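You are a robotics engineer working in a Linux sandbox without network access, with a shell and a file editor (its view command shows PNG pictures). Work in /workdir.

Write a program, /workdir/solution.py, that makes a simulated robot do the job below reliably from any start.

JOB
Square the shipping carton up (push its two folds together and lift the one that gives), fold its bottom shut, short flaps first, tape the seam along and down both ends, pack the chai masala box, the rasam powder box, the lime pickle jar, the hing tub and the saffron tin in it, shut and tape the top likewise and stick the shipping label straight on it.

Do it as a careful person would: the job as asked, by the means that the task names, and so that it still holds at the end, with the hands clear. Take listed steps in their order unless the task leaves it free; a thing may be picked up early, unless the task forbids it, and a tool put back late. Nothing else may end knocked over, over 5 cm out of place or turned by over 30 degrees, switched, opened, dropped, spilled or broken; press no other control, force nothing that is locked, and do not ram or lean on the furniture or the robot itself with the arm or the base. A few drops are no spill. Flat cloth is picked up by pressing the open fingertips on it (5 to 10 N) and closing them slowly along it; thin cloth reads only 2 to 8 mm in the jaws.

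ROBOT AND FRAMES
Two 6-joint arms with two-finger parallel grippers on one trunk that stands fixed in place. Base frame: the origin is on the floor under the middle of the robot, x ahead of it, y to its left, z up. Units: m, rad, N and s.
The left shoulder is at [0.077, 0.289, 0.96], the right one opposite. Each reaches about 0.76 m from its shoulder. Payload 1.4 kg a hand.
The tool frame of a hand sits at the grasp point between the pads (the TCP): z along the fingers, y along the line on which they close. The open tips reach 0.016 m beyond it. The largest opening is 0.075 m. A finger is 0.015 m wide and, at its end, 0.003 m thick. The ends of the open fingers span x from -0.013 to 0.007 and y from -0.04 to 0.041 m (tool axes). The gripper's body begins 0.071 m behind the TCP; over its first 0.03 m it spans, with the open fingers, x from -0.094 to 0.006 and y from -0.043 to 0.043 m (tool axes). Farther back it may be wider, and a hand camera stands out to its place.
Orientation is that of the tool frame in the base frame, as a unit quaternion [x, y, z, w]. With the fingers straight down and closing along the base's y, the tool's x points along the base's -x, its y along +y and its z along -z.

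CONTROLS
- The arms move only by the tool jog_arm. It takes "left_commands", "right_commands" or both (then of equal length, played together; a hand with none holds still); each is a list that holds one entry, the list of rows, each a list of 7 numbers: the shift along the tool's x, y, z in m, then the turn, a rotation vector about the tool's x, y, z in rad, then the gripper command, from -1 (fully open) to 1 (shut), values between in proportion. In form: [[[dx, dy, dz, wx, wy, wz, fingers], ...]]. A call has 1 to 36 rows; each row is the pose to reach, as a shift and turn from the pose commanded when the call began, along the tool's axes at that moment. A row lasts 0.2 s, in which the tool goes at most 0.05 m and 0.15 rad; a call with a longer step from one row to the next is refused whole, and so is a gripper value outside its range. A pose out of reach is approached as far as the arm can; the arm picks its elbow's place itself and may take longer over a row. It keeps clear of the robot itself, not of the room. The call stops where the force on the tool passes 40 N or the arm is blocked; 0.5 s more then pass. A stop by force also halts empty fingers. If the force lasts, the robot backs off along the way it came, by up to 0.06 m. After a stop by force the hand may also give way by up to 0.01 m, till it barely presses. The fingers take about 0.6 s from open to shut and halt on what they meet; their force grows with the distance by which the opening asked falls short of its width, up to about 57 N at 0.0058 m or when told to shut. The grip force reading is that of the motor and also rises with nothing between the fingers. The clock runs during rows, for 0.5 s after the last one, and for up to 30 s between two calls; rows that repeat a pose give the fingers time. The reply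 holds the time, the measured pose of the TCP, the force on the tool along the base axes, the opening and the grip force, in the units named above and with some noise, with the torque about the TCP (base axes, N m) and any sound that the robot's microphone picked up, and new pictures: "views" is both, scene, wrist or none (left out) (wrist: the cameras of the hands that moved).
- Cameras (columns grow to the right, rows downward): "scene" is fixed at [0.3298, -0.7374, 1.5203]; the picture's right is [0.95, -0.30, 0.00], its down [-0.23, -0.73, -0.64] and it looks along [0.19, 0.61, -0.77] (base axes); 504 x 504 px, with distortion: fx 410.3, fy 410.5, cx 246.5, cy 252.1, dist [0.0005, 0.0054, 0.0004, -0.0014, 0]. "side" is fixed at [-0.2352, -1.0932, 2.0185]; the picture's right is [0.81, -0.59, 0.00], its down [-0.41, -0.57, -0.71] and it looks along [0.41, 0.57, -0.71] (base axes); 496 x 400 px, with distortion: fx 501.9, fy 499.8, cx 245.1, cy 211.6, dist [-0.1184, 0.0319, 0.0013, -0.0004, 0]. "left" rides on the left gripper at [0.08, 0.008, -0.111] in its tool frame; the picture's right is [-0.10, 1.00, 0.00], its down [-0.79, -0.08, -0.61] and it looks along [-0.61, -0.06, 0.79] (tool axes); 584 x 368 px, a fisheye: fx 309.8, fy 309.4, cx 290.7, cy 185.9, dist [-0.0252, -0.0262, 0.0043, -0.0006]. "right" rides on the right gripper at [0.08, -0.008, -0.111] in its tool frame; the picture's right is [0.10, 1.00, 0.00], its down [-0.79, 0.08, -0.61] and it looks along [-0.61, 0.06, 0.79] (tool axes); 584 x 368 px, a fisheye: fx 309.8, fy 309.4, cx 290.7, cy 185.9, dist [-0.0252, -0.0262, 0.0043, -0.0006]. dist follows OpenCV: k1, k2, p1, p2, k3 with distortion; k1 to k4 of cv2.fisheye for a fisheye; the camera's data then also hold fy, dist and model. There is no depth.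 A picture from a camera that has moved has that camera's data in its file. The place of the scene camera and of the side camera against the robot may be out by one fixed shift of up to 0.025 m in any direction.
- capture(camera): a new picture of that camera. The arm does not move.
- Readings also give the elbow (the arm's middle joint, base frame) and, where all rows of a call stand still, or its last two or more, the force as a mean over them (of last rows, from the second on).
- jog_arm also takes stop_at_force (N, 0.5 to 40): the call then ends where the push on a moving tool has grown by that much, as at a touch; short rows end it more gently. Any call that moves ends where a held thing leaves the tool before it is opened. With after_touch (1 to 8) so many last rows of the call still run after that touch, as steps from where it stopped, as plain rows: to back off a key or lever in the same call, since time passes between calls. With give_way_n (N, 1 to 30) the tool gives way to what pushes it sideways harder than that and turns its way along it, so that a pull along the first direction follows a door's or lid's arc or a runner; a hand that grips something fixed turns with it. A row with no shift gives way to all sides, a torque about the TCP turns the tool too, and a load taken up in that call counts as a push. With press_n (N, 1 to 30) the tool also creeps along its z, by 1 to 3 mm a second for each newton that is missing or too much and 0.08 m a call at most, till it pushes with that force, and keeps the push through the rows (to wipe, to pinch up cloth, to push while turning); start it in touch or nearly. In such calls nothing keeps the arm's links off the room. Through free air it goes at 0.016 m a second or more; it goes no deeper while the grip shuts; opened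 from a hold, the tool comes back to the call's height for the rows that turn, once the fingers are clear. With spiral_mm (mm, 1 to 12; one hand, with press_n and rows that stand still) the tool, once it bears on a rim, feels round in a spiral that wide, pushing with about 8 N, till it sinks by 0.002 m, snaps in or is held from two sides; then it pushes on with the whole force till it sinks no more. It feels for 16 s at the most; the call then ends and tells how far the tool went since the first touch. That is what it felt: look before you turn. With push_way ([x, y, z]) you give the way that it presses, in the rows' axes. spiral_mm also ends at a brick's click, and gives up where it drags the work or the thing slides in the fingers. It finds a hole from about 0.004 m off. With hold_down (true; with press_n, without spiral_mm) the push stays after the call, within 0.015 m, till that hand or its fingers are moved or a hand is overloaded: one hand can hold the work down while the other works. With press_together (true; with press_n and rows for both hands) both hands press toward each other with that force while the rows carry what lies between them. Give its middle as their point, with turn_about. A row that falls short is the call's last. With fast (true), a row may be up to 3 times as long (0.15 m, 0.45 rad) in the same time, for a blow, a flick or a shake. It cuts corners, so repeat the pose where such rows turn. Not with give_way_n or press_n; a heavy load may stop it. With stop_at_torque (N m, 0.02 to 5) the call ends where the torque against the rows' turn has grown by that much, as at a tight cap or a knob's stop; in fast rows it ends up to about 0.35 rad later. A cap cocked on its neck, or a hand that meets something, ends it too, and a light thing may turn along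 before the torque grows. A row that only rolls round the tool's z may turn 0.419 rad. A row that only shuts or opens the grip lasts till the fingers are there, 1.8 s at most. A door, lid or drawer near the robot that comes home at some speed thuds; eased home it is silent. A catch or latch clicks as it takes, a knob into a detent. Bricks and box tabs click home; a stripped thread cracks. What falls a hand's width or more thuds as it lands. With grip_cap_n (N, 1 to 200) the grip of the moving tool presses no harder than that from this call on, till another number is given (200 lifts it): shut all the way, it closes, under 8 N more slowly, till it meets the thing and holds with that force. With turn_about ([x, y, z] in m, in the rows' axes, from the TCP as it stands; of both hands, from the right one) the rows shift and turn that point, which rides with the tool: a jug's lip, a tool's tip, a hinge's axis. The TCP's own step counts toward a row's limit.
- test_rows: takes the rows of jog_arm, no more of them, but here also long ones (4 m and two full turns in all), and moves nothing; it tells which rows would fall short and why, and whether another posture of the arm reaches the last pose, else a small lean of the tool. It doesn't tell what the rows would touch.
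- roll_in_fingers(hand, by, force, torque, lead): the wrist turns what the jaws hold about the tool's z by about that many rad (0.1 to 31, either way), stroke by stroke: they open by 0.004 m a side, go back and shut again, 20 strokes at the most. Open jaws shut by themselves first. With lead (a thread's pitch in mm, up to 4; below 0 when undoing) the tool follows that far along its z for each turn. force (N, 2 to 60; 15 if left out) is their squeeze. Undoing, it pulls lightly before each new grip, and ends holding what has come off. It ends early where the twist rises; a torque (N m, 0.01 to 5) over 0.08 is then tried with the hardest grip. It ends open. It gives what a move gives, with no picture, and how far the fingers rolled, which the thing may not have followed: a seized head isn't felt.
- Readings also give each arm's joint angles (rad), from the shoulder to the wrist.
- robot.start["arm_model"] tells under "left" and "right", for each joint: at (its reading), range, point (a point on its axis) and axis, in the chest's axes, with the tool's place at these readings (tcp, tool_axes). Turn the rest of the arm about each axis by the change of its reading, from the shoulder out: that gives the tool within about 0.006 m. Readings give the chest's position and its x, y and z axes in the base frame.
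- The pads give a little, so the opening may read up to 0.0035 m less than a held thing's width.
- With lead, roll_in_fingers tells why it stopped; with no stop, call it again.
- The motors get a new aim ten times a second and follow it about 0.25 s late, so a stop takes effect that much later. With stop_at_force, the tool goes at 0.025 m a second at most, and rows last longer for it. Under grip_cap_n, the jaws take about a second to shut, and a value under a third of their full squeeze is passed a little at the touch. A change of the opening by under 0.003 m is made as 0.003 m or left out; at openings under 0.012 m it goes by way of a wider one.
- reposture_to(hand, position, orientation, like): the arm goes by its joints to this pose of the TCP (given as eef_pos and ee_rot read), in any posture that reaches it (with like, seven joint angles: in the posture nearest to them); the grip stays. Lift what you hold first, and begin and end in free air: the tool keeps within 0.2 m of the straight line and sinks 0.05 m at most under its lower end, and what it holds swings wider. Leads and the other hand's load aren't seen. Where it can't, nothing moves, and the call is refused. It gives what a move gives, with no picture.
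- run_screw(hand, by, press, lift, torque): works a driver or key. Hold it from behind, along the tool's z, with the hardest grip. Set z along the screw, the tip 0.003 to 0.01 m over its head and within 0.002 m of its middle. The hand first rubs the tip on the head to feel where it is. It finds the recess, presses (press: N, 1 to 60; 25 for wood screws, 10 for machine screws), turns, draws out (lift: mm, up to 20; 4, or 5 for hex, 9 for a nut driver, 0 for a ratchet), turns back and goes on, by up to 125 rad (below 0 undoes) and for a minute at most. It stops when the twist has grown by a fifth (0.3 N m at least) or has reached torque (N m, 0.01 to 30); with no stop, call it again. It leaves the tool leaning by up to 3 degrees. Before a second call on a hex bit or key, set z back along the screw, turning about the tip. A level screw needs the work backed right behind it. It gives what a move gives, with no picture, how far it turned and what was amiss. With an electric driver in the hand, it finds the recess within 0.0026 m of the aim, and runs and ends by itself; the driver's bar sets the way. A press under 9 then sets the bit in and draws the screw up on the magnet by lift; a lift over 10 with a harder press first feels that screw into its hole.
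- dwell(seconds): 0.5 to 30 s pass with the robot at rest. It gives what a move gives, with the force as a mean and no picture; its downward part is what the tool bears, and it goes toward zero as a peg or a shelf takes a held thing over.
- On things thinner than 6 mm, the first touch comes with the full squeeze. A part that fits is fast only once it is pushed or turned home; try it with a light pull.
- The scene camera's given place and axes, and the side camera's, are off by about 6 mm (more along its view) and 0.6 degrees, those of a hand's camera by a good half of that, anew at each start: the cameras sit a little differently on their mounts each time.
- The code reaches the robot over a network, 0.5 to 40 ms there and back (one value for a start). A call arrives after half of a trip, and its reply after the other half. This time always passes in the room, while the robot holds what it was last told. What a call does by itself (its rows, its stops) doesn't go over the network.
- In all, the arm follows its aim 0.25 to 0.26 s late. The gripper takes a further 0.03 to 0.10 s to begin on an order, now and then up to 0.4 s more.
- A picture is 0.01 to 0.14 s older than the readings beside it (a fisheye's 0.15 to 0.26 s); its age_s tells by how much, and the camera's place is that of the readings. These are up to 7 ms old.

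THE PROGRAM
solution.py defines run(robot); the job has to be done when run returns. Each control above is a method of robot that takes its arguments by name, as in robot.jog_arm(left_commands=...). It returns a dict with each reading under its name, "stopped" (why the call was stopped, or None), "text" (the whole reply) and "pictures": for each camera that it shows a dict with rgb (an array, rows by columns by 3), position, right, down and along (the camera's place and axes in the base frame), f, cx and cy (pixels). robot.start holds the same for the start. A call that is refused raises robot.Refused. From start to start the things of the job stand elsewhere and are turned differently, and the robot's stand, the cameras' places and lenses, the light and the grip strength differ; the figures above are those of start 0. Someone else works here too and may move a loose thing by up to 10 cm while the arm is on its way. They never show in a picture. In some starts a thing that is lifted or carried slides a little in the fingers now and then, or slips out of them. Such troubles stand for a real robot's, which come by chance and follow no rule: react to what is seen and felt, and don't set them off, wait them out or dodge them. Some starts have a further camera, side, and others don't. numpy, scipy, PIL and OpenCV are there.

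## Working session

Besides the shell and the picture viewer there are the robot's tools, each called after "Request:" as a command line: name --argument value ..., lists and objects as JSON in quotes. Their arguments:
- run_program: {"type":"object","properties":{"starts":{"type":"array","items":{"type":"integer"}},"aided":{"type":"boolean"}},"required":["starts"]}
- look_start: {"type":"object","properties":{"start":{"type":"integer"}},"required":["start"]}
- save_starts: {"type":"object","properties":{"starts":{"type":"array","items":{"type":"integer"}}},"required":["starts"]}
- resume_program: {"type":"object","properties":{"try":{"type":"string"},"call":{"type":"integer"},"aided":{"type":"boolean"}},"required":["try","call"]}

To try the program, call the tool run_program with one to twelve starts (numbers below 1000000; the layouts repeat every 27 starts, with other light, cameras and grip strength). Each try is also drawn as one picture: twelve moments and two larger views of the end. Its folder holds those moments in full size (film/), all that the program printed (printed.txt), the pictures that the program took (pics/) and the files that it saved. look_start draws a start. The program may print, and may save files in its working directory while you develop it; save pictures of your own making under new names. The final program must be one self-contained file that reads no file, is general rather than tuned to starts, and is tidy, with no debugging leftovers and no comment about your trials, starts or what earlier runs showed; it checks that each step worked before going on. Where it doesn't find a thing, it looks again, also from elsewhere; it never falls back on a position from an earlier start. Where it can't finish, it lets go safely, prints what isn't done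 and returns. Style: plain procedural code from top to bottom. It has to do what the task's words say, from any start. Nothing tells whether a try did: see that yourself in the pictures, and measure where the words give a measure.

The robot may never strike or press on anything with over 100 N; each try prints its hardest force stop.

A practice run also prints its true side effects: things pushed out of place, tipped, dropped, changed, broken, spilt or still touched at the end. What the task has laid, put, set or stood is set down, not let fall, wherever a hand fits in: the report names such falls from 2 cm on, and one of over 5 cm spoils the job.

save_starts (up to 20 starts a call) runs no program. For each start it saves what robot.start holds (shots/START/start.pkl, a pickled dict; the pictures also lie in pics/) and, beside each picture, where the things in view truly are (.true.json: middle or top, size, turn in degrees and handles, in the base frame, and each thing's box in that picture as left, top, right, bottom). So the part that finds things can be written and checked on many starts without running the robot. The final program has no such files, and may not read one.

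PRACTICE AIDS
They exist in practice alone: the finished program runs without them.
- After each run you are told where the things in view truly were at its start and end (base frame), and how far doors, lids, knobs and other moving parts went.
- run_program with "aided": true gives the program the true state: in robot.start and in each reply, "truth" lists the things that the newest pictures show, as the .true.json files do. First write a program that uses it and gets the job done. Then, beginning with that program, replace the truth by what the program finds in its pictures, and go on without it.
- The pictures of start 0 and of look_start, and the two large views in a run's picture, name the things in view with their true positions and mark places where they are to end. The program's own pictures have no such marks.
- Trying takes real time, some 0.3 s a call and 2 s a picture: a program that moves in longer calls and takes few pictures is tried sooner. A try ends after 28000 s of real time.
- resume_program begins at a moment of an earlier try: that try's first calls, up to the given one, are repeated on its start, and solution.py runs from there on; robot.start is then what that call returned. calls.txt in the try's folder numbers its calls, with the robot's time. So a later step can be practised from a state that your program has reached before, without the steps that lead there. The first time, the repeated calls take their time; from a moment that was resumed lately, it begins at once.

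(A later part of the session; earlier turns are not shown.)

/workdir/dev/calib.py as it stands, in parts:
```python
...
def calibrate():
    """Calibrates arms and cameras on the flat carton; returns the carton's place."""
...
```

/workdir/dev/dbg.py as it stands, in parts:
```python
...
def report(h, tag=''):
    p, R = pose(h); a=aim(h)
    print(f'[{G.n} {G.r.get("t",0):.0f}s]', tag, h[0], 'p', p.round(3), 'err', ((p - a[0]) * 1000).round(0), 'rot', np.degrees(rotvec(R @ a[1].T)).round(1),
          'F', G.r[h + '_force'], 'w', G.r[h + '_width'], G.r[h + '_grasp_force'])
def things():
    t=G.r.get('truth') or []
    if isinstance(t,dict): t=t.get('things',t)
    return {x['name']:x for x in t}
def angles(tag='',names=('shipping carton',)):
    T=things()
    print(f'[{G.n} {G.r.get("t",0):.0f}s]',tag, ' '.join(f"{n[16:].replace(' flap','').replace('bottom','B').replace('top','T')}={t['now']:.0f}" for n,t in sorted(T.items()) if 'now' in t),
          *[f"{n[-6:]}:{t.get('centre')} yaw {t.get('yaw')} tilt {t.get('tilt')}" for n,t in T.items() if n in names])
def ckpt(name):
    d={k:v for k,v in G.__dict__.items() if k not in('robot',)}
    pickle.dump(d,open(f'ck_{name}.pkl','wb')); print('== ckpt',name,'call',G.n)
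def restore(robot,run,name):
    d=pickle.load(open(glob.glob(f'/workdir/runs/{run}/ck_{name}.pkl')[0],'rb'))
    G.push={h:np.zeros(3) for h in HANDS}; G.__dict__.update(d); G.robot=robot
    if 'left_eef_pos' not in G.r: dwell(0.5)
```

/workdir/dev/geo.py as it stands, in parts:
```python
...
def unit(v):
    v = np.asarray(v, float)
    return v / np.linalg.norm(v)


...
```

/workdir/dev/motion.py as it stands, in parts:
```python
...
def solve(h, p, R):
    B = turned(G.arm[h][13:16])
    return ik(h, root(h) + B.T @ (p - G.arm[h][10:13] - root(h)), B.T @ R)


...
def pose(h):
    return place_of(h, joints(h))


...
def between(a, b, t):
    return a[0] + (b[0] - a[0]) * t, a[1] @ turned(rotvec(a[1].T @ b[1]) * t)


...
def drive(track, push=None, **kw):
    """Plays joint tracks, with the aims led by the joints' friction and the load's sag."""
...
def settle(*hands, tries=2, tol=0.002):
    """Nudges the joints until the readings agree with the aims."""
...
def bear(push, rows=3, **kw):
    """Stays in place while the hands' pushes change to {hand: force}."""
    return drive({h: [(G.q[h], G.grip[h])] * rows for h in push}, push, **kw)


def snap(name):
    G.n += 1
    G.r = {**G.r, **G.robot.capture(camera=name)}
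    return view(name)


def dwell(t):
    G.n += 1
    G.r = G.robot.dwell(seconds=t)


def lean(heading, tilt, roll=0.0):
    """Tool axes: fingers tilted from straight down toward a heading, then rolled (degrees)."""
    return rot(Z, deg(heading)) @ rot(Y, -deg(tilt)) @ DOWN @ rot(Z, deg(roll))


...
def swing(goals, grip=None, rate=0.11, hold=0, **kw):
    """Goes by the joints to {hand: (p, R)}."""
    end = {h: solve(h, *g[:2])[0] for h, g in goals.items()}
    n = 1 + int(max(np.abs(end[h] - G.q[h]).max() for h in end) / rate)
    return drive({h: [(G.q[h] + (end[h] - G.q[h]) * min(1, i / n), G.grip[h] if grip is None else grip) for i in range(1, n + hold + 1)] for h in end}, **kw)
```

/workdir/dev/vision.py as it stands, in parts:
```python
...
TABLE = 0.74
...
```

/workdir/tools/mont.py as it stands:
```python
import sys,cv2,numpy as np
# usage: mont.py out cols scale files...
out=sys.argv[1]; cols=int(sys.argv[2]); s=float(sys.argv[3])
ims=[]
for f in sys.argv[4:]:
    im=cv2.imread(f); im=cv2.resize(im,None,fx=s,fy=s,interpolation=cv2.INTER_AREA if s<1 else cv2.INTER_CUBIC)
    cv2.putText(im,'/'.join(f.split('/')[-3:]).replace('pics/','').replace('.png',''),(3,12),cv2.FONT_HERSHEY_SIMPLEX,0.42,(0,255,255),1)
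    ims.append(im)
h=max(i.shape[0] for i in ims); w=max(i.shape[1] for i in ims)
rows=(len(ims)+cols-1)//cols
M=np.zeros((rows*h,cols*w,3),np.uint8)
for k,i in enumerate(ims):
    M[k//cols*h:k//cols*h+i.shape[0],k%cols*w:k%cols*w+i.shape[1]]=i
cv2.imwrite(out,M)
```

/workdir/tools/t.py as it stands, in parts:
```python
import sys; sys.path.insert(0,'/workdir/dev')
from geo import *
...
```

Request:
resume_program --try "011_start5" --call 13 --aided true

```text
start 5: the program ran to its end; ended at 52 s after 13 calls; force stops 1, the hardest at 40 N; side effects: order carton is still touched; order carton right is still touched; order carton left is still touched; picture: runs/014_start5/film.png
truly, at the start (base frame, m): shipping carton middle [0.478, -0.105, 0.742], turned -90.0 degrees; chai masala box middle [0.479, 0.19, 0.777], turned -68.0 degrees; shipping carton inside top [0.433, -0.105, 0.828], turned -90.0 degrees; rasam powder box middle [0.333, 0.112, 0.777], turned 81.0 degrees; lime pickle jar middle [0.588, 0.282, 0.775], turned -138.0 degrees; hing tub middle [0.658, 0.027, 0.771], turned -71.0 degrees; saffron tin middle [0.469, 0.352, 0.758], turned 96.0 degrees; shipping label middle [0.603, 0.14, 0.815], turned -90.0 degrees; shipping carton left bottom flap middle [0.388, -0.07, 0.749], turned to 0.0 degrees (shut 90.0, open 0.0); shipping carton front bottom flap middle [0.384, -0.105, 0.742], turned to 0.0 degrees (shut 90.0, open 0.0); shipping carton left wall middle [0.478, -0.07, 0.749], turned to 2.0 degrees (shut 90.0, open 0.0); shipping carton back bottom flap middle [0.384, -0.275, 0.752], turned to 0.0 degrees (shut 90.0, open 0.0); shipping carton right bottom flap middle [0.388, -0.31, 0.745], turned to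 -0.0 degrees (shut 90.0, open 0.0); shipping carton back wall middle [0.478, -0.275, 0.752], turned to 178.0 degrees (shut 90.0, open 0.0); label feeder middle [0.629, 0.14, 0.777], turned -90.0 degrees; shipping carton left top flap middle [0.568, -0.07, 0.749], turned to 0.0 degrees (shut 90.0, open 0.0)
truly, at the end (base frame, m): shipping carton middle [0.478, -0.102, 0.742], turned -90.0 degrees; chai masala box middle [0.479, 0.19, 0.777], turned -68.0 degrees; shipping carton inside top [0.433, -0.102, 0.829], turned -90.0 degrees; rasam powder box middle [0.333, 0.112, 0.777], turned 81.0 degrees; lime pickle jar middle [0.588, 0.282, 0.775], turned -138.0 degrees; hing tub middle [0.658, 0.027, 0.771], turned -71.0 degrees; saffron tin middle [0.469, 0.352, 0.758], turned 96.0 degrees; shipping label middle [0.603, 0.14, 0.815], turned -90.0 degrees; shipping carton left wall middle [0.478, -0.067, 0.749], turned to 2.0 degrees (shut 90.0, open 0.0); shipping carton right wall middle [0.477, -0.307, 0.745], turned to 2.0 degrees (shut 90.0, open 0.0); red tape gun middle [0.487, -0.526, 0.769], turned 10.0 degrees; shipping carton left bottom flap middle [0.388, -0.067, 0.749], turned to 0.0 degrees (shut 90.0, open 0.0); shipping carton back wall middle [0.477, -0.272, 0.752], turned to 178.0 degrees (shut 90.0, open 0.0); shipping carton right bottom flap middle [0.387, -0.307, 0.745], turned to -0.0 degrees (shut 90.0, open 0.0); shipping carton left top flap middle [0.568, -0.067, 0.749], turned to 0.0 degrees (shut 90.0, open 0.0); shipping carton front bottom flap middle [0.384, -0.102, 0.742], turned to 0.0 degrees (shut 90.0, open 0.0)
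truly, parts that move: shipping carton left bottom flap turns from 90 (shut) to 0 (open) degrees: 0 at the start, 0 to 0 on the way, 0 at the end; shipping carton front bottom flap turns from 90 (shut) to 0 (open) degrees: 0 at the start, 0 to 0 on the way, 0 at the end; shipping carton left wall turns from 90 (shut) to 0 (open) degrees: 2 at the start, 2 to 2 on the way, 2 at the end; shipping carton back bottom flap turns from 90 (shut) to 0 (open) degrees: 0 at the start, 0 to 0 on the way, 0 at the end; shipping carton right bottom flap turns from 90 (shut) to 0 (open) degrees: -0 at the start, -0 to -0 on the way, -0 at the end; shipping carton back wall turns from 90 (shut) to 0 (open) degrees: 178 at the start, 178 to 178 on the way, 178 at the end; shipping carton left top flap turns from 90 (shut) to 0 (open) degrees: 0 at the start, 0 to 0 on the way, 0 at the end; shipping carton right wall turns from 90 (shut) to 0 (open) degrees: 2 at the start, 2 to 2 on the way, 2 at the end
 row 3 (left hand): the force on the tool passed its limit at 40 N (the readings are from after the stop); the commanded pose is now the measured one []
[19 46s]  l p [0.481 0.029 0.756] err [-1. -1. -0.] rot [0.  0.3 0. ] F [2.0, 0.1, 0.0] w 0.0 0.1
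[19 46s]  r p [ 0.481 -0.407  0.758] err [1. 2. 1.] rot [ 0.1 -0.1 -0.1] F [-1.6, 1.2, 0.0] w 0.0 45.3
[19 46s]  back T=0 back wall=178 left B=0 left T=0 left wall=2 right B=-0 right wall=2 carton:[0.478, -0.105, 0.742] yaw -90.0 tilt 0
   note 20 ['stops so far: 1, the hardest at 40 N']
[20 48s]  l p [0.479 0.022 0.757] err [-4. -9.  0.] rot [-0.5  0.  -0.6] F [-2.7, 7.2, 4.1] w 0.0 0.2
[20 48s]  r p [ 0.477 -0.395  0.762] err [-3. 14.  5.] rot [2.6 1.3 0.1] F [1.9, -7.3, 0.0] w 0.0 45.7
[20 48s] push 10 back B=0 back wall=178 left B=0 left T=0 left wall=2 right B=-0 right wall=2 carton:[0.478, -0.102, 0.742] yaw -90.0 tilt 0
   note 21 ['stops so far: 1, the hardest at 40 N']
[21 49s]  l p [0.479 0.021 0.757] err [ -4. -10.   1.] rot [-0.7 -0.  -0.8] F [-4.6, 12.4, 4.0] w 0.0 0.1
[21 49s]  r p [ 0.476 -0.393  0.762] err [-4. 15.  5.] rot [2.7 1.4 0.1] F [0.1, -9.8, 0.1] w 0.0 44.5
[21 49s] push 14 back B=0 back wall=178 left B=0 left T=0 left wall=2 right B=-0 right wall=2 carton:[0.478, -0.102, 0.742] yaw -90.0 tilt 0
   note 22 ['stops so far: 1, the hardest at 40 N']
[22 50s]  l p [0.478 0.019 0.758] err [ -4. -11.   1.] rot [-0.9  0.1 -0.9] F [1.1, 14.3, 6.0] w 0.0 0.1
[22 50s]  r p [ 0.476 -0.392  0.762] err [-4. 17.  5.] rot [2.9 1.5 0.2] F [5.2, -16.8, -0.3] w 0.0 44.8
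[22 50s] push 18 back B=0 back wall=178 left B=0 left T=0 left wall=2 right B=-0 right wall=2 carton:[0.478, -0.102, 0.742] yaw -90.0 tilt 0
   note 23 ['stops so far: 1, the hardest at 40 N']
[23 51s]  l p [0.478 0.018 0.758] err [ -5. -13.   2.] rot [-1.2  0.1 -0.9] F [-2.5, 19.2, 5.0] w 0.0 0.0
[23 51s]  r p [ 0.476 -0.39   0.762] err [-4. 18.  5.] rot [3.2 1.7 0.3] F [-2.1, -17.2, 0.3] w 0.0 45.0
[23 51s] push 22 back B=0 back wall=178 left B=0 left T=0 left wall=2 right B=-0 right wall=2 carton:[0.478, -0.102, 0.742] yaw -90.0 tilt 0
   note 24 ['stops so far: 1, the hardest at 40 N']
[24 52s]  l p [0.478 0.017 0.759] err [ -5. -14.   3.] rot [-1.3  0.1 -1. ] F [-2.5, 22.6, 6.1] w 0.0 0.1
[24 52s]  r p [ 0.476 -0.389  0.763] err [-4. 20.  6.] rot [3.4 1.7 0.2] F [-0.3, -21.3, 0.2] w 0.0 44.6
[24 52s] push 26 back wall=178 front B=0 left B=0 left T=0 left wall=2 right B=-0 right wall=2 carton:[0.478, -0.102, 0.742] yaw -90.0 tilt 0
```

```bash
cd /workdir; d=$(ls -dt runs/*/ | head -1); head -5 $d/printed.txt; tail -14 $d/calls.txt | cut -c1-200; ls $d/pics | tail -12; python3 tools/mont.py v/a.png 2 1.3 $(ls $d/pics/*_left.png | tail -1) $(ls $d/pics/*_right.png | tail -1) $(ls $d/pics/*_scene.png | tail -1) $(ls $d/pics/*_side.png | tail -1)
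```

```text
   stopped: stopped in row 3 (left hand): the force on the tool passed its limit at 40 N (the readings are from after the stop); the commanded pose is now the measured one []
[19 46s]  l p [0.481 0.029 0.756] err [-1. -1. -0.] rot [0.  0.3 0. ] F [2.0, 0.1, 0.0] w 0.0 0.1
[19 46s]  r p [ 0.481 -0.407  0.758] err [1. 2. 1.] rot [ 0.1 -0.1 -0.1] F [-1.6, 1.2, 0.0] w 0.0 45.3
[19 46s]  back T=0 back wall=178 left B=0 left T=0 left wall=2 right B=-0 right wall=2 carton:[0.478, -0.105, 0.742] yaw -90.0 tilt 0
   note 20 ['stops so far: 1, the hardest at 40 N']
13 37.5 s capture
14 40.6 s jog_arm
15 41.8 s jog_arm
16 42.7 s jog_arm
17 43.7 s jog_arm
18 45.2 s jog_arm
19 46.3 s jog_arm
20 47.7 s jog_arm
21 48.9 s jog_arm
22 50.0 s jog_arm
23 51.1 s jog_arm
24 52.3 s jog_arm
25 52.3 s capture
26 52.4 s capture
029_scene.json
029_scene.png
030_scene.json
030_scene.png
031_scene.json
031_scene.png
032_scene.json
032_scene.png
033_left.json
033_left.png
034_right.json
034_right.png
```

View /workdir/v/a.png

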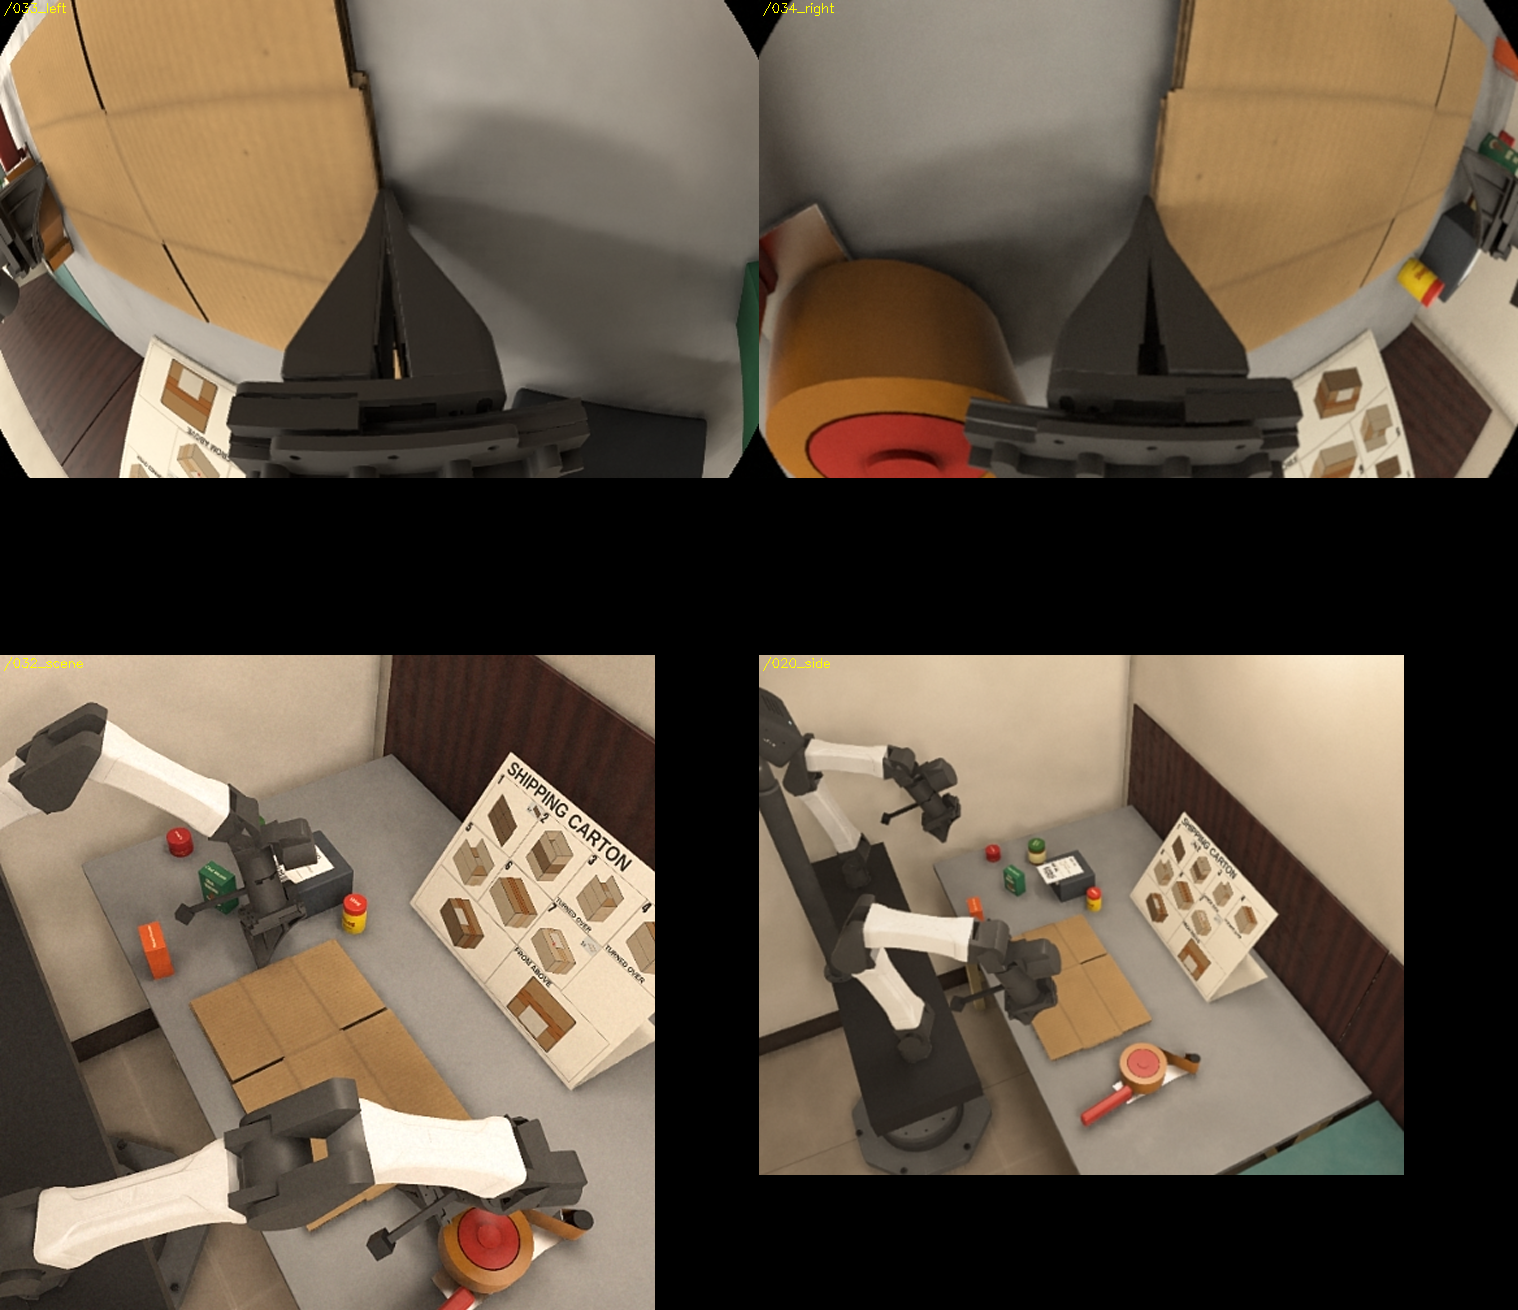

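```bash
cd /workdir; cat > solution.py <<'E'
import sys; sys.path.insert(0, '/workdir/dev')
from dbg import *
def run(robot):
    restore(robot,'011_start5','cal')
    f=G.flat; A=rot(Z,f[2]); W=lambda x,y,z: V(f[0],f[1],TABLE)+A@V(x,y,z)
    RL=rot(Y,deg(-12))@lean(-90,25,-90); RR=lean(90,15,90)
    print(solve('left',*tip(W(0,.217,0),RL)),solve('left',*tip(W(0,.217,0),lean(-90,25,-90))),solve('right',*tip(W(0,-.217,0),RR)))
    swing({'left':tip(W(0,.217,.1),RL),'right':tip(W(0,-.22,.1),RR)})
    go({'left':[tip(W(0,.217,.012),RL)],'right':[tip(W(0,-.22,.012),RR)]}); settle('left','right')
    go({'left':[tip(W(0,.21,0),RL)]*3,'right':[tip(W(0,-.215,.003),RR)]*3},step=0.005,push={'left':V(0,0,-5)})
    go({'right':[tip(W(0,-.203,.003),RR)]*3},step=0.005,push={'right':V(0,4,0)})
    bear({'left':V(0,-15,-6),'right':V(0,15,0)},rows=5)
    for z in (0.015,0.03):
        go({'right':[tip(W(0,-.203,z),RR)]*2},step=0.005,views='scene')
        for h in HANDS: report(h)
        angles(f'lift {z}')
    for F in (20,25,30,35):
        bear({'left':V(0,-F,-6),'right':V(0,F,-1)},views='scene')
        for h in HANDS: report(h)
        angles(f'push {F}')
        if max(t.get('now',0) for n,t in things().items() if n.endswith(('left wall','right wall')))>5: break
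        if max(np.linalg.norm(pose(h)[0]-aim(h)[0]) for h in HANDS)>0.03: break
    snap('left');snap('right')
E
```

```text
(no output)
```

Request:
resume_program --try "011_start5" --call 13 --aided true

```text
start 5: the program ran to its end; ended at 54 s after 14 calls; force stops 0; side effects: order carton is still touched; order carton left is still touched; order carton right is still touched; picture: runs/015_start5/film.png
truly, at the start (base frame, m): shipping carton middle [0.478, -0.105, 0.742], turned -90.0 degrees; chai masala box middle [0.479, 0.19, 0.777], turned -68.0 degrees; shipping carton inside top [0.433, -0.105, 0.828], turned -90.0 degrees; rasam powder box middle [0.333, 0.112, 0.777], turned 81.0 degrees; lime pickle jar middle [0.588, 0.282, 0.775], turned -138.0 degrees; hing tub middle [0.658, 0.027, 0.771], turned -71.0 degrees; saffron tin middle [0.469, 0.352, 0.758], turned 96.0 degrees; shipping label middle [0.603, 0.14, 0.815], turned -90.0 degrees; shipping carton left bottom flap middle [0.388, -0.07, 0.749], turned to 0.0 degrees (shut 90.0, open 0.0); shipping carton front bottom flap middle [0.384, -0.105, 0.742], turned to 0.0 degrees (shut 90.0, open 0.0); shipping carton left wall middle [0.478, -0.07, 0.749], turned to 2.0 degrees (shut 90.0, open 0.0); shipping carton back bottom flap middle [0.384, -0.275, 0.752], turned to 0.0 degrees (shut 90.0, open 0.0); shipping carton right bottom flap middle [0.388, -0.31, 0.745], turned to -0.0 degrees (shut 90.0, open 0.0); shipping carton back wall middle [0.478, -0.275, 0.752], turned to 178.0 degrees (shut 90.0, open 0.0); label feeder middle [0.629, 0.14, 0.777], turned -90.0 degrees; shipping carton left top flap middle [0.568, -0.07, 0.749], turned to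 0.0 degrees (shut 90.0, open 0.0)
truly, at the end (base frame, m): shipping carton middle [0.477, -0.091, 0.742], turned -90.0 degrees; chai masala box middle [0.479, 0.19, 0.777], turned -68.0 degrees; shipping carton inside top [0.432, -0.091, 0.829], turned -90.0 degrees; rasam powder box middle [0.333, 0.112, 0.777], turned 81.0 degrees; lime pickle jar middle [0.588, 0.282, 0.775], turned -138.0 degrees; hing tub middle [0.658, 0.027, 0.771], turned -71.0 degrees; saffron tin middle [0.469, 0.352, 0.758], turned 96.0 degrees; shipping label middle [0.603, 0.14, 0.815], turned -90.0 degrees; shipping carton left wall middle [0.477, -0.054, 0.764], turned to 12.9 degrees (shut 90.0, open 0.0); shipping carton right wall middle [0.477, -0.295, 0.761], turned to 12.8 degrees (shut 90.0, open 0.0); shipping carton left bottom flap middle [0.387, -0.054, 0.764], turned to -0.0 degrees (shut 90.0, open 0.0); shipping carton back wall middle [0.477, -0.257, 0.783], turned to 167.2 degrees (shut 90.0, open 0.0); shipping carton right bottom flap middle [0.387, -0.295, 0.761], turned to -0.0 degrees (shut 90.0, open 0.0); shipping carton left top flap middle [0.567, -0.054, 0.764], turned to 0.0 degrees (shut 90.0, open 0.0); red tape gun middle [0.487, -0.526, 0.769], turned 10.0 degrees; shipping carton front bottom flap middle [0.383, -0.091, 0.742], turned to 0.0 degrees (shut 90.0, open 0.0)
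truly, parts that move: shipping carton left bottom flap turns from 90 (shut) to 0 (open) degrees: 0 at the start, 0 to 0 on the way, -0 at the end; shipping carton front bottom flap turns from 90 (shut) to 0 (open) degrees: 0 at the start, 0 to 0 on the way, 0 at the end; shipping carton left wall turns from 90 (shut) to 0 (open) degrees: 2 at the start, 2 to 12.9 on the way, 12.9 at the end; shipping carton back bottom flap turns from 90 (shut) to 0 (open) degrees: 0 at the start, 0 to 0 on the way, 0 at the end; shipping carton right bottom flap turns from 90 (shut) to 0 (open) degrees: -0 at the start, -0 to -0 on the way, -0 at the end; shipping carton back wall turns from 90 (shut) to 0 (open) degrees: 178 at the start, 167.2 to 178 on the way, 167.2 at the end; shipping carton left top flap turns from 90 (shut) to 0 (open) degrees: 0 at the start, 0 to 0 on the way, 0 at the end; shipping carton right wall turns from 90 (shut) to 0 (open) degrees: 2 at the start, 2 to 12.8 on the way, 12.8 at the end
(array([0.4248, 0.9441, 1.4309, 0.3978, 1.255 , 0.4362]), np.float64(1.1149408986377374)) (array([0.3962, 1.1328, 1.0592, 0.7752, 1.1674, 0.4304]), np.float64(0.759819290288513)) (array([-0.3221,  1.0999,  1.0952,  1.0338,  1.323 , -0.3299]), np.float64(0.5011635520813793))
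[21 50s]  l p [0.476 0.03  0.757] err [ 0. -1.  3.] rot [-0.3  0.6 -0.1] F [-7.8, 18.5, 9.3] w 0.0 45.1
[21 50s]  r p [ 0.482 -0.379  0.767] err [ 2. 14. -3.] rot [2.5 0.3 0.5] F [1.6, -13.8, -2.4] w 0.0 45.3
[21 50s] lift 0.015 back T=0 back wall=178 front B=0 left B=0 left T=0 left wall=2 right B=-0 carton:[0.478, -0.091, 0.744] yaw -90.0 tilt 1
[22 51s]  l p [0.476 0.03  0.757] err [ 0. -1.  3.] rot [-0.3  0.6 -0.1] F [-6.8, 18.8, 8.8] w 0.0 44.3
[22 51s]  r p [ 0.48  -0.379  0.782] err [-0. 14. -3.] rot [2.6 0.8 0.5] F [-1.0, -13.8, -2.8] w 0.0 44.5
[22 51s] lift 0.03 back T=0 back wall=178 front B=0 left B=0 left T=0 left wall=2 right B=-0 carton:[0.477, -0.091, 0.748] yaw -90.0 tilt 3
[23 52s]  l p [0.475 0.029 0.758] err [ 0. -2.  4.] rot [-0.6  0.6 -0.1] F [-5.2, 24.1, 9.4] w 0.0 44.3
[23 52s]  r p [ 0.479 -0.377  0.784] err [-1. 16. -1.] rot [3.  1.1 0.6] F [0.3, -14.9, -2.1] w 0.0 44.7
[23 52s] push 20 back T=0 back wall=178 front B=0 left B=0 left T=0 left wall=2 right B=-0 carton:[0.477, -0.091, 0.749] yaw -90.0 tilt 4
[24 53s]  l p [0.475 0.027 0.759] err [-0. -4.  5.] rot [-0.9  0.6 -0.2] F [-5.2, 28.8, 8.0] w 0.0 44.9
[24 53s]  r p [ 0.479 -0.375  0.787] err [-1. 18.  2.] rot [3.3 1.3 0.6] F [-1.2, -21.2, -1.7] w 0.0 45.0
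[24 53s] push 25 back T=0 back wall=178 front B=0 left B=0 left T=0 left wall=2 right B=-0 carton:[0.477, -0.091, 0.75] yaw -90.0 tilt 4
[25 54s]  l p [0.475 0.026 0.759] err [-0. -5.  5.] rot [-1.1  0.5 -0.3] F [-6.0, 32.4, 8.4] w 0.0 44.9
[25 54s]  r p [ 0.478 -0.371  0.79 ] err [-2. 22.  5.] rot [4.  1.7 0.3] F [3.1, -26.0, 1.2] w 0.0 45.1
[25 54s] push 30 back T=0 back wall=167 front B=0 left B=-0 left T=0 left wall=13 right B=-0 carton:[0.477, -0.091, 0.742] yaw -90.0 tilt 0
```

```bash
cd /workdir; cat > solution.py <<'E'
import sys; sys.path.insert(0, '/workdir/dev')
from dbg import *
def run(robot):
    restore(robot,'011_start5','cal')
    f=G.flat; A=rot(Z,f[2]); W=lambda x,y,z: V(f[0],f[1],TABLE)+A@V(x,y,z)
    RL=rot(Y,deg(-12))@lean(-90,25,-90); RR=lean(90,3,90)
    swing({'left':tip(W(0,.217,.1),RL),'right':tip(W(0,-.22,.1),RR)})
    go({'left':[tip(W(0,.217,.012),RL)],'right':[tip(W(0,-.22,.012),RR)]}); settle('left','right')
    go({'left':[tip(W(0,.21,0),RL)]*3,'right':[tip(W(0,-.215,.007),RR)]*3},step=0.005,push={'left':V(0,0,-5)})
    go({'right':[tip(W(0,-.203,.007),RR)]*3},step=0.005,push={'right':V(0,4,0)})
    bear({'left':V(0,-9,-6),'right':V(0,9,0)},rows=5)
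    go({'right':[tip(W(0,-.203,0.035),RR)]*2},step=0.005,views='scene')
    for F in (12,15,18,21,24,27,30,33):
        bear({'left':V(0,-F,-6),'right':V(0,F,-1)},views='scene')
        report('right')
        angles(f'push {F}')
        if max(t.get('now',0) for n,t in things().items() if n.endswith(('left wall','right wall')))>5: break
        if max(np.linalg.norm(pose(h)[0]-aim(h)[0]) for h in HANDS)>0.03: return
    bear({'left':V(0,-4,-4),'right':V(0,5,0)},rows=4)
    RR=lean(70,30,70)
    def arc(t,r=0.165):
        a=deg(t); return tip(W(0,-.03-r*math.cos(a)-0.006*math.sin(a),.004+r*math.sin(a)-0.006*math.cos(a)),RR)
    go({'right':[arc(t,0.17) for t in (20,30,45)]},step=0.015,push={'right':V(0,1,0)},views='scene'); report('right'); angles('45')
    go({'right':[arc(t,0.155) for t in (60,75)]},step=0.015,push={'right':V(0,0,0)},views='scene'); report('right'); angles('75')
    go({'right':[arc(t,0.15) for t in (90,)]},step=0.015,views='scene'); report('right'); angles('90')
    ckpt('sq90')
    go({'right':[arc(t,0.15) for t in (75,60)]},step=0.015,views='scene'); report('right'); angles('back 60')
    dwell(3); snap('scene'); angles('wait')
    go({'right':[arc(t,0.15) for t in (75,90,105)]},step=0.015,views='scene'); report('right'); angles('105')
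    go({'right':[arc(t,0.15) for t in (90,75,60)]},step=0.015,views='scene'); report('right'); angles('back 60')
    dwell(3); snap('side'); angles('wait')
E
cat > tools/p.sh <<'E'
#!/bin/bash
cat $(ls -dt /workdir/runs/*/ | head -1)/printed.txt | ${1:-cat}
E
chmod +x tools/p.sh
```

```text
(no output)
```

Request:
resume_program --try "011_start5" --call 13 --aided true

```text
start 5: the program ran to its end; ended at 76 s after 24 calls; force stops 0; side effects: order carton left is still touched; order carton right is still touched; picture: runs/016_start5/film.png
truly, at the start (base frame, m): shipping carton middle [0.478, -0.105, 0.742], turned -90.0 degrees; chai masala box middle [0.479, 0.19, 0.777], turned -68.0 degrees; shipping carton inside top [0.433, -0.105, 0.828], turned -90.0 degrees; rasam powder box middle [0.333, 0.112, 0.777], turned 81.0 degrees; lime pickle jar middle [0.588, 0.282, 0.775], turned -138.0 degrees; hing tub middle [0.658, 0.027, 0.771], turned -71.0 degrees; saffron tin middle [0.469, 0.352, 0.758], turned 96.0 degrees; shipping label middle [0.603, 0.14, 0.815], turned -90.0 degrees; shipping carton left bottom flap middle [0.388, -0.07, 0.749], turned to 0.0 degrees (shut 90.0, open 0.0); shipping carton front bottom flap middle [0.384, -0.105, 0.742], turned to 0.0 degrees (shut 90.0, open 0.0); shipping carton left wall middle [0.478, -0.07, 0.749], turned to 2.0 degrees (shut 90.0, open 0.0); shipping carton back bottom flap middle [0.384, -0.275, 0.752], turned to 0.0 degrees (shut 90.0, open 0.0); shipping carton right bottom flap middle [0.388, -0.31, 0.745], turned to -0.0 degrees (shut 90.0, open 0.0); shipping carton back wall middle [0.478, -0.275, 0.752], turned to 178.0 degrees (shut 90.0, open 0.0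); label feeder middle [0.629, 0.14, 0.777], turned -90.0 degrees; shipping carton left top flap middle [0.568, -0.07, 0.749], turned to 0.0 degrees (shut 90.0, open 0.0)
truly, at the end (base frame, m): shipping carton middle [0.482, -0.111, 0.75], turned -90.0 degrees; chai masala box middle [0.479, 0.19, 0.777], turned -68.0 degrees; shipping carton inside top [0.437, -0.104, 0.837], turned -90.0 degrees; rasam powder box middle [0.333, 0.112, 0.777], turned 81.0 degrees; lime pickle jar middle [0.588, 0.282, 0.775], turned -138.0 degrees; hing tub middle [0.658, 0.027, 0.771], turned -71.0 degrees; saffron tin middle [0.469, 0.352, 0.758], turned 96.0 degrees; shipping label middle [0.603, 0.14, 0.815], turned -90.0 degrees; shipping carton right wall middle [0.481, -0.27, 0.836], turned to 59.2 degrees (shut 90.0, open 0.0); shipping carton left wall middle [0.482, -0.027, 0.82], turned to 59.2 degrees (shut 90.0, open 0.0); shipping carton right bottom flap middle [0.391, -0.27, 0.836], turned to -0.0 degrees (shut 90.0, open 0.0); shipping carton right top flap middle [0.571, -0.27, 0.836], turned to -0.0 degrees (shut 90.0, open 0.0); shipping carton left bottom flap middle [0.392, -0.027, 0.82], turned to 0.0 degrees (shut 90.0, open 0.0); shipping carton left top flap middle [0.572, -0.028, 0.82], turned to 0.8 degrees (shut 90.0, open 0.0); shipping carton back wall middle [0.481, -0.187, 0.906], turned to 120.8 degrees (shut 90.0, open 0.0); shipping carton back bottom flap middle [0.387, -0.186, 0.906], turned to 0.0 degrees (shut 90.0, open 0.0)
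truly, parts that move: shipping carton left bottom flap turns from 90 (shut) to 0 (open) degrees: 0 at the start, 0 to 0 on the way, 0 at the end; shipping carton front bottom flap turns from 90 (shut) to 0 (open) degrees: 0 at the start, 0 to 0.4 on the way, 0.4 at the end; shipping carton left wall turns from 90 (shut) to 0 (open) degrees: 2 at the start, 2 to 86.8 on the way, 59.2 at the end; shipping carton back bottom flap turns from 90 (shut) to 0 (open) degrees: 0 at the start, 0 to 0 on the way, 0 at the end; shipping carton right bottom flap turns from 90 (shut) to 0 (open) degrees: -0 at the start, -0 to -0 on the way, -0 at the end; shipping carton back wall turns from 90 (shut) to 0 (open) degrees: 178 at the start, 93.2 to 178 on the way, 120.8 at the end; shipping carton left top flap turns from 90 (shut) to 0 (open) degrees: 0 at the start, 0 to 0.8 on the way, 0.8 at the end; shipping carton right wall turns from 90 (shut) to 0 (open) degrees: 2 at the start, 2 to 86.8 on the way, 59.2 at the end
 0.0 45.1
[24 53s] push 18 back T=0 back wall=178 front B=0 left B=0 left T=0 left wall=2 right B=-0 carton:[0.478, -0.092, 0.751] yaw -90.0 tilt 4
[25 54s]  r p [ 0.481 -0.374  0.793] err [ 1. 16.  2.] rot [3.1 0.7 0.1] F [1.0, -18.6, -1.5] w 0.0 44.8
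[25 54s] push 21 back T=0 back wall=178 front B=0 left B=0 left T=0 left wall=2 right B=-0 carton:[0.479, -0.092, 0.751] yaw -90.0 tilt 5
[26 56s]  r p [ 0.481 -0.37   0.796] err [ 1. 20.  5.] rot [ 3.6  0.6 -0.2] F [3.1, -20.8, -0.5] w 0.0 45.1
[26 56s] push 24 back T=0 back wall=166 front B=0 left B=0 left T=0 left wall=14 right B=-0 carton:[0.479, -0.092, 0.742] yaw -90.0 tilt 0
[28 60s]  r p [ 0.484 -0.369  0.872] err [  7. -21.  -2.] rot [-3.  -2.5 -0.9] F [-0.5, -7.6, -1.2] w 0.0 45.1
[28 60s] 45 back wall=175 front B=0 front T=0 left B=0 left T=0 left wall=5 right B=-0 right wall=5 carton:[0.48, -0.089, 0.772] yaw -89.0 tilt 14
[29 61s]  r p [ 0.494 -0.287  0.906] err [ 17. -17.  -0.] rot [-6.  -4.6 -0. ] F [5.4, -1.5, 1.0] w 0.0 44.9
[29 61s] 75 back B=0 back wall=113 front B=0 left B=0 left T=0 left wall=67 right B=-0 right wall=67 carton:[0.485, -0.094, 0.742] yaw -87.0 tilt 0
[30 62s]  r p [ 0.482 -0.241  0.903] err [  6. -12.  -4.] rot [-3.2 -1.  -0.2] F [7.5, -3.7, 0.3] w 0.0 45.4
[30 62s] 90 back B=0 back wall=99 front B=0 left B=0 left T=0 left wall=81 right B=-0 right wall=81 carton:[0.481, -0.095, 0.746] yaw -89.0 tilt 1
== ckpt sq90 call 30
[31 64s]  r p [ 0.479 -0.307  0.89 ] err [ 2. -3.  5.] rot [-1.2 -0.9 -0.6] F [-6.3, 2.0, -1.5] w 0.0 45.4
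[31 64s] back 60 back B=0 back T=0 back wall=126 left B=0 left T=0 left wall=54 right B=-0 right wall=54 carton:[0.48, -0.097, 0.751] yaw -90.0 tilt 4
[33 68s] wait back B=0 back T=0 back wall=126 left B=0 left T=0 left wall=54 right B=-0 right wall=54 carton:[0.481, -0.098, 0.751] yaw -90.0 tilt 4
[34 70s]  r p [ 0.483 -0.223  0.897] err [  6. -33.  -7.] rot [-6.  -0.5 -1.7] F [5.5, -8.5, 0.5] w 0.0 45.3
[34 70s] 105 back wall=93 front B=0 left B=0 left T=1 left wall=87 right B=-0 right T=-0 right wall=87 carton:[0.481, -0.099, 0.75] yaw -90.0 tilt 3
[35 72s]  r p [ 0.48  -0.306  0.888] err [ 4. -2.  3.] rot [-0.8 -0.9 -0.7] F [-6.8, 2.3, -1.4] w 0.0 45.2
[35 72s] back 60 back B=0 back T=0 back wall=121 left B=0 left T=1 left wall=59 right B=-0 right wall=59 carton:[0.481, -0.11, 0.75] yaw -90.0 tilt 4
[37 76s] wait back B=0 back T=0 back wall=121 left B=0 left T=1 left wall=59 right B=-0 right wall=59 carton:[0.482, -0.111, 0.75] yaw -90.0 tilt 4
```

```bash
cd /workdir; d=$(ls -dt runs/*/ | head -1); python3 tools/mont.py v/a.png 4 0.9 $(ls $d/pics/*.png | tail -9 | head -8)
```

```text
(no output)
```

View /workdir/v/a.png

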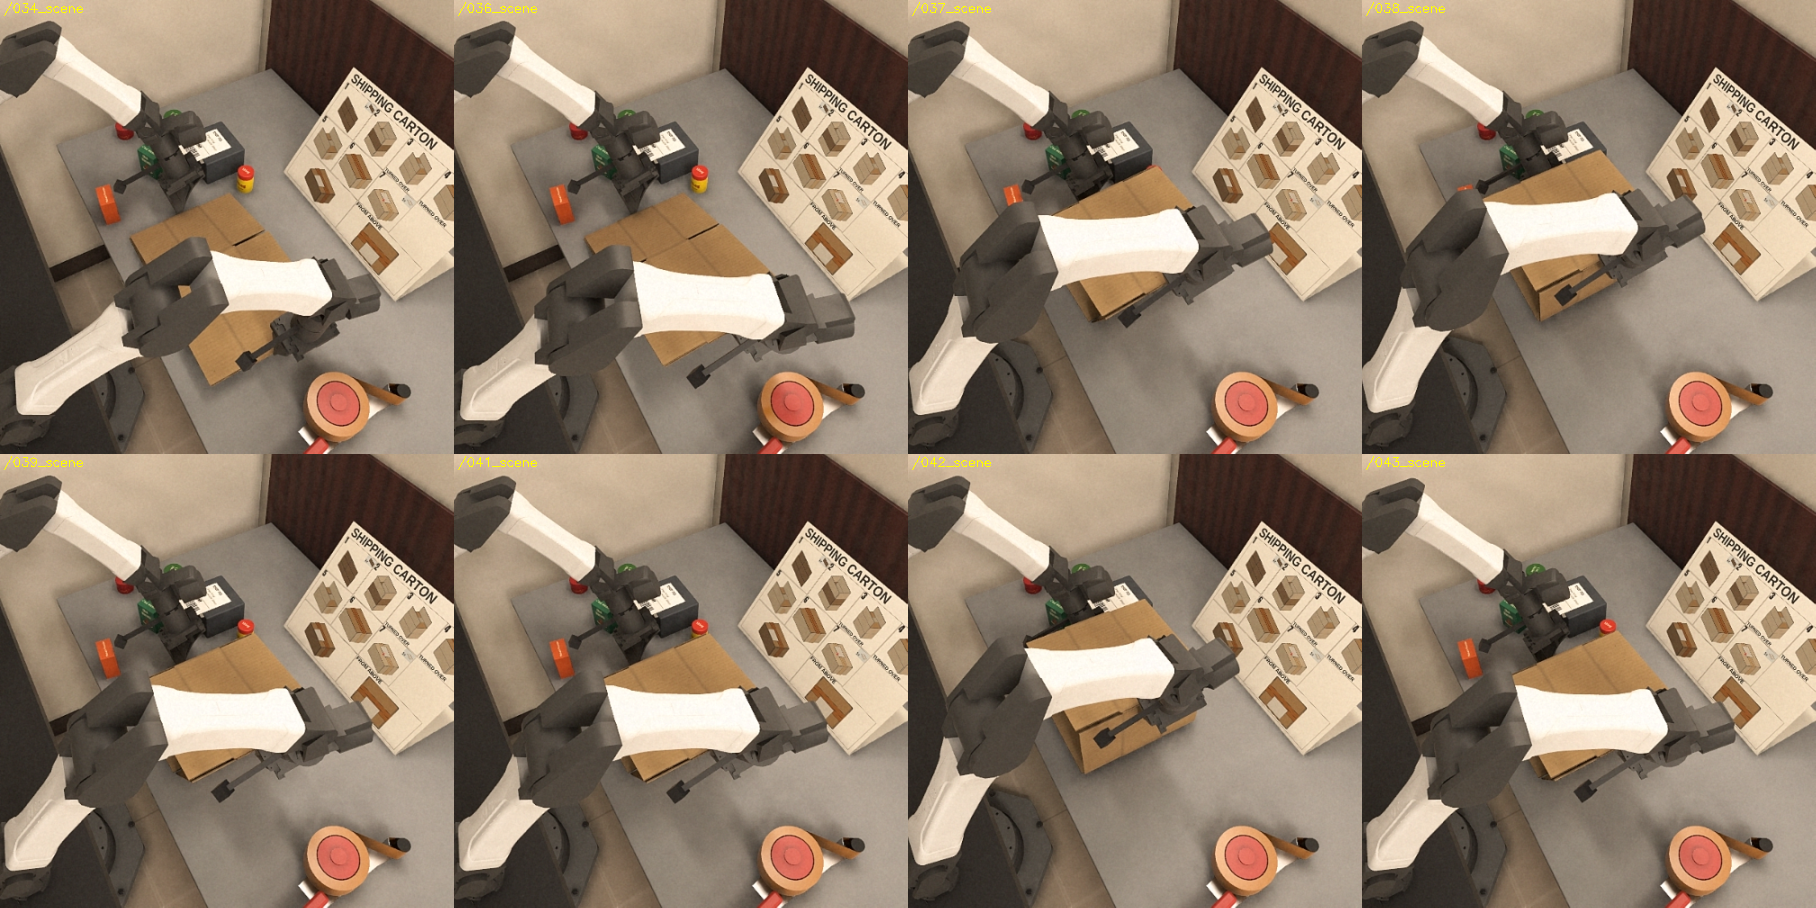

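```bash
cd /workdir
cat > solution.py <<'E'
import sys; sys.path.insert(0, '/workdir/dev')
from dbg import *
def run(robot):
    restore(robot,'011_start5','cal')
    f=G.flat; A=rot(Z,f[2]); W=lambda x,y,z: V(f[0],f[1],TABLE)+A@V(x,y,z)
    RL=rot(Y,deg(-12))@lean(-90,25,-90); RR=lean(90,3,90)
    swing({'left':tip(W(0,.217,.1),RL),'right':tip(W(0,-.22,.1),RR)})
    go({'left':[tip(W(0,.217,.012),RL)],'right':[tip(W(0,-.22,.012),RR)]}); settle('left','right')
    go({'left':[tip(W(0,.21,0),RL)]*3,'right':[tip(W(0,-.215,.007),RR)]*3},step=0.005,push={'left':V(0,0,-5)})
    go({'right':[tip(W(0,-.203,.007),RR)]*3},step=0.005,push={'right':V(0,4,0)})
    bear({'left':V(0,-9,-6),'right':V(0,9,0)},rows=5)
    go({'right':[tip(W(0,-.203,0.035),RR)]*2},step=0.005)
    bear({'left':V(0,-28,-6),'right':V(0,28,-1)},rows=8,views='scene'); angles('crack')
    bear({'left':V(0,-13,-5),'right':V(0,13,-1)},rows=4,views='scene'); angles('13')
    RR2=lean(80,27,80)
    def at(t,ph,b,sl=0,sr=0):
        B=V(0,b,.004); u=V(0,math.cos(deg(ph)),math.sin(deg(ph))); a=deg(180-t+ph); w=V(0,math.cos(a),math.sin(a)); n=V(0,w[2],-w[1])
        pl=B+.24*u+sl*w+n*0.007 if sl else B+.243*u-Z*.004
        pr=B+(.17-sr)*w-n*0.007*min(1,t/60)+w*0.003*max(0,1-t/60)
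        k=min(1,t/60)
        return {'left':tip(W(*pl),RL),'right':tip(W(*pr),between((X,RR),(X,RR2),k)[1])}
    def path(L,F,down=0):
        S=[at(*x) for x in L]; d=unit(S[-1]['left'][0]-S[-1]['right'][0])
        go({h:[s[h] for s in S] for h in HANDS},step=0.012,push={'left':-F*d-Z*down,'right':F*d},views='scene')
        tl,tr=[pose(h)[0]+pose(h)[1][:,2]*.016 for h in HANDS]
        angles(f'{L[-1]} AC {np.linalg.norm(tl-tr):.3f} aim {np.linalg.norm(S[-1]["left"][0]+S[-1]["left"][1][:,2]*.016-S[-1]["right"][0]-S[-1]["right"][1][:,2]*.016):.3f}')
    path([(20,0,-.035),(30,0,-.04)],11,5)
    path([(45,0,-.05),(60,0,-.06)],7,4)
    path([(75,0,-.07,0,.01)],4,2)
    ckpt('s75')
    path([(85,5,-.07,0.012,.012),(100,20,-.07,.012,.012)],3)
    path([(110,30,-.07,0.012,.012),(120,40,-.07,.012,.012)],3)
    snap('side')
    path([(100,20,-.07,0.012,.012),(90,0,-.07,.012,.012)],0)
    go({'left':[(aim('left')[0]+V(0,.04,.02),RL)],'right':[(aim('right')[0]+V(0,-.09,.02),RR2)]},views='scene'); angles('free')
    dwell(10); snap('side'); angles('free')
    ckpt('sq')
E
```

```text
(no output)
```

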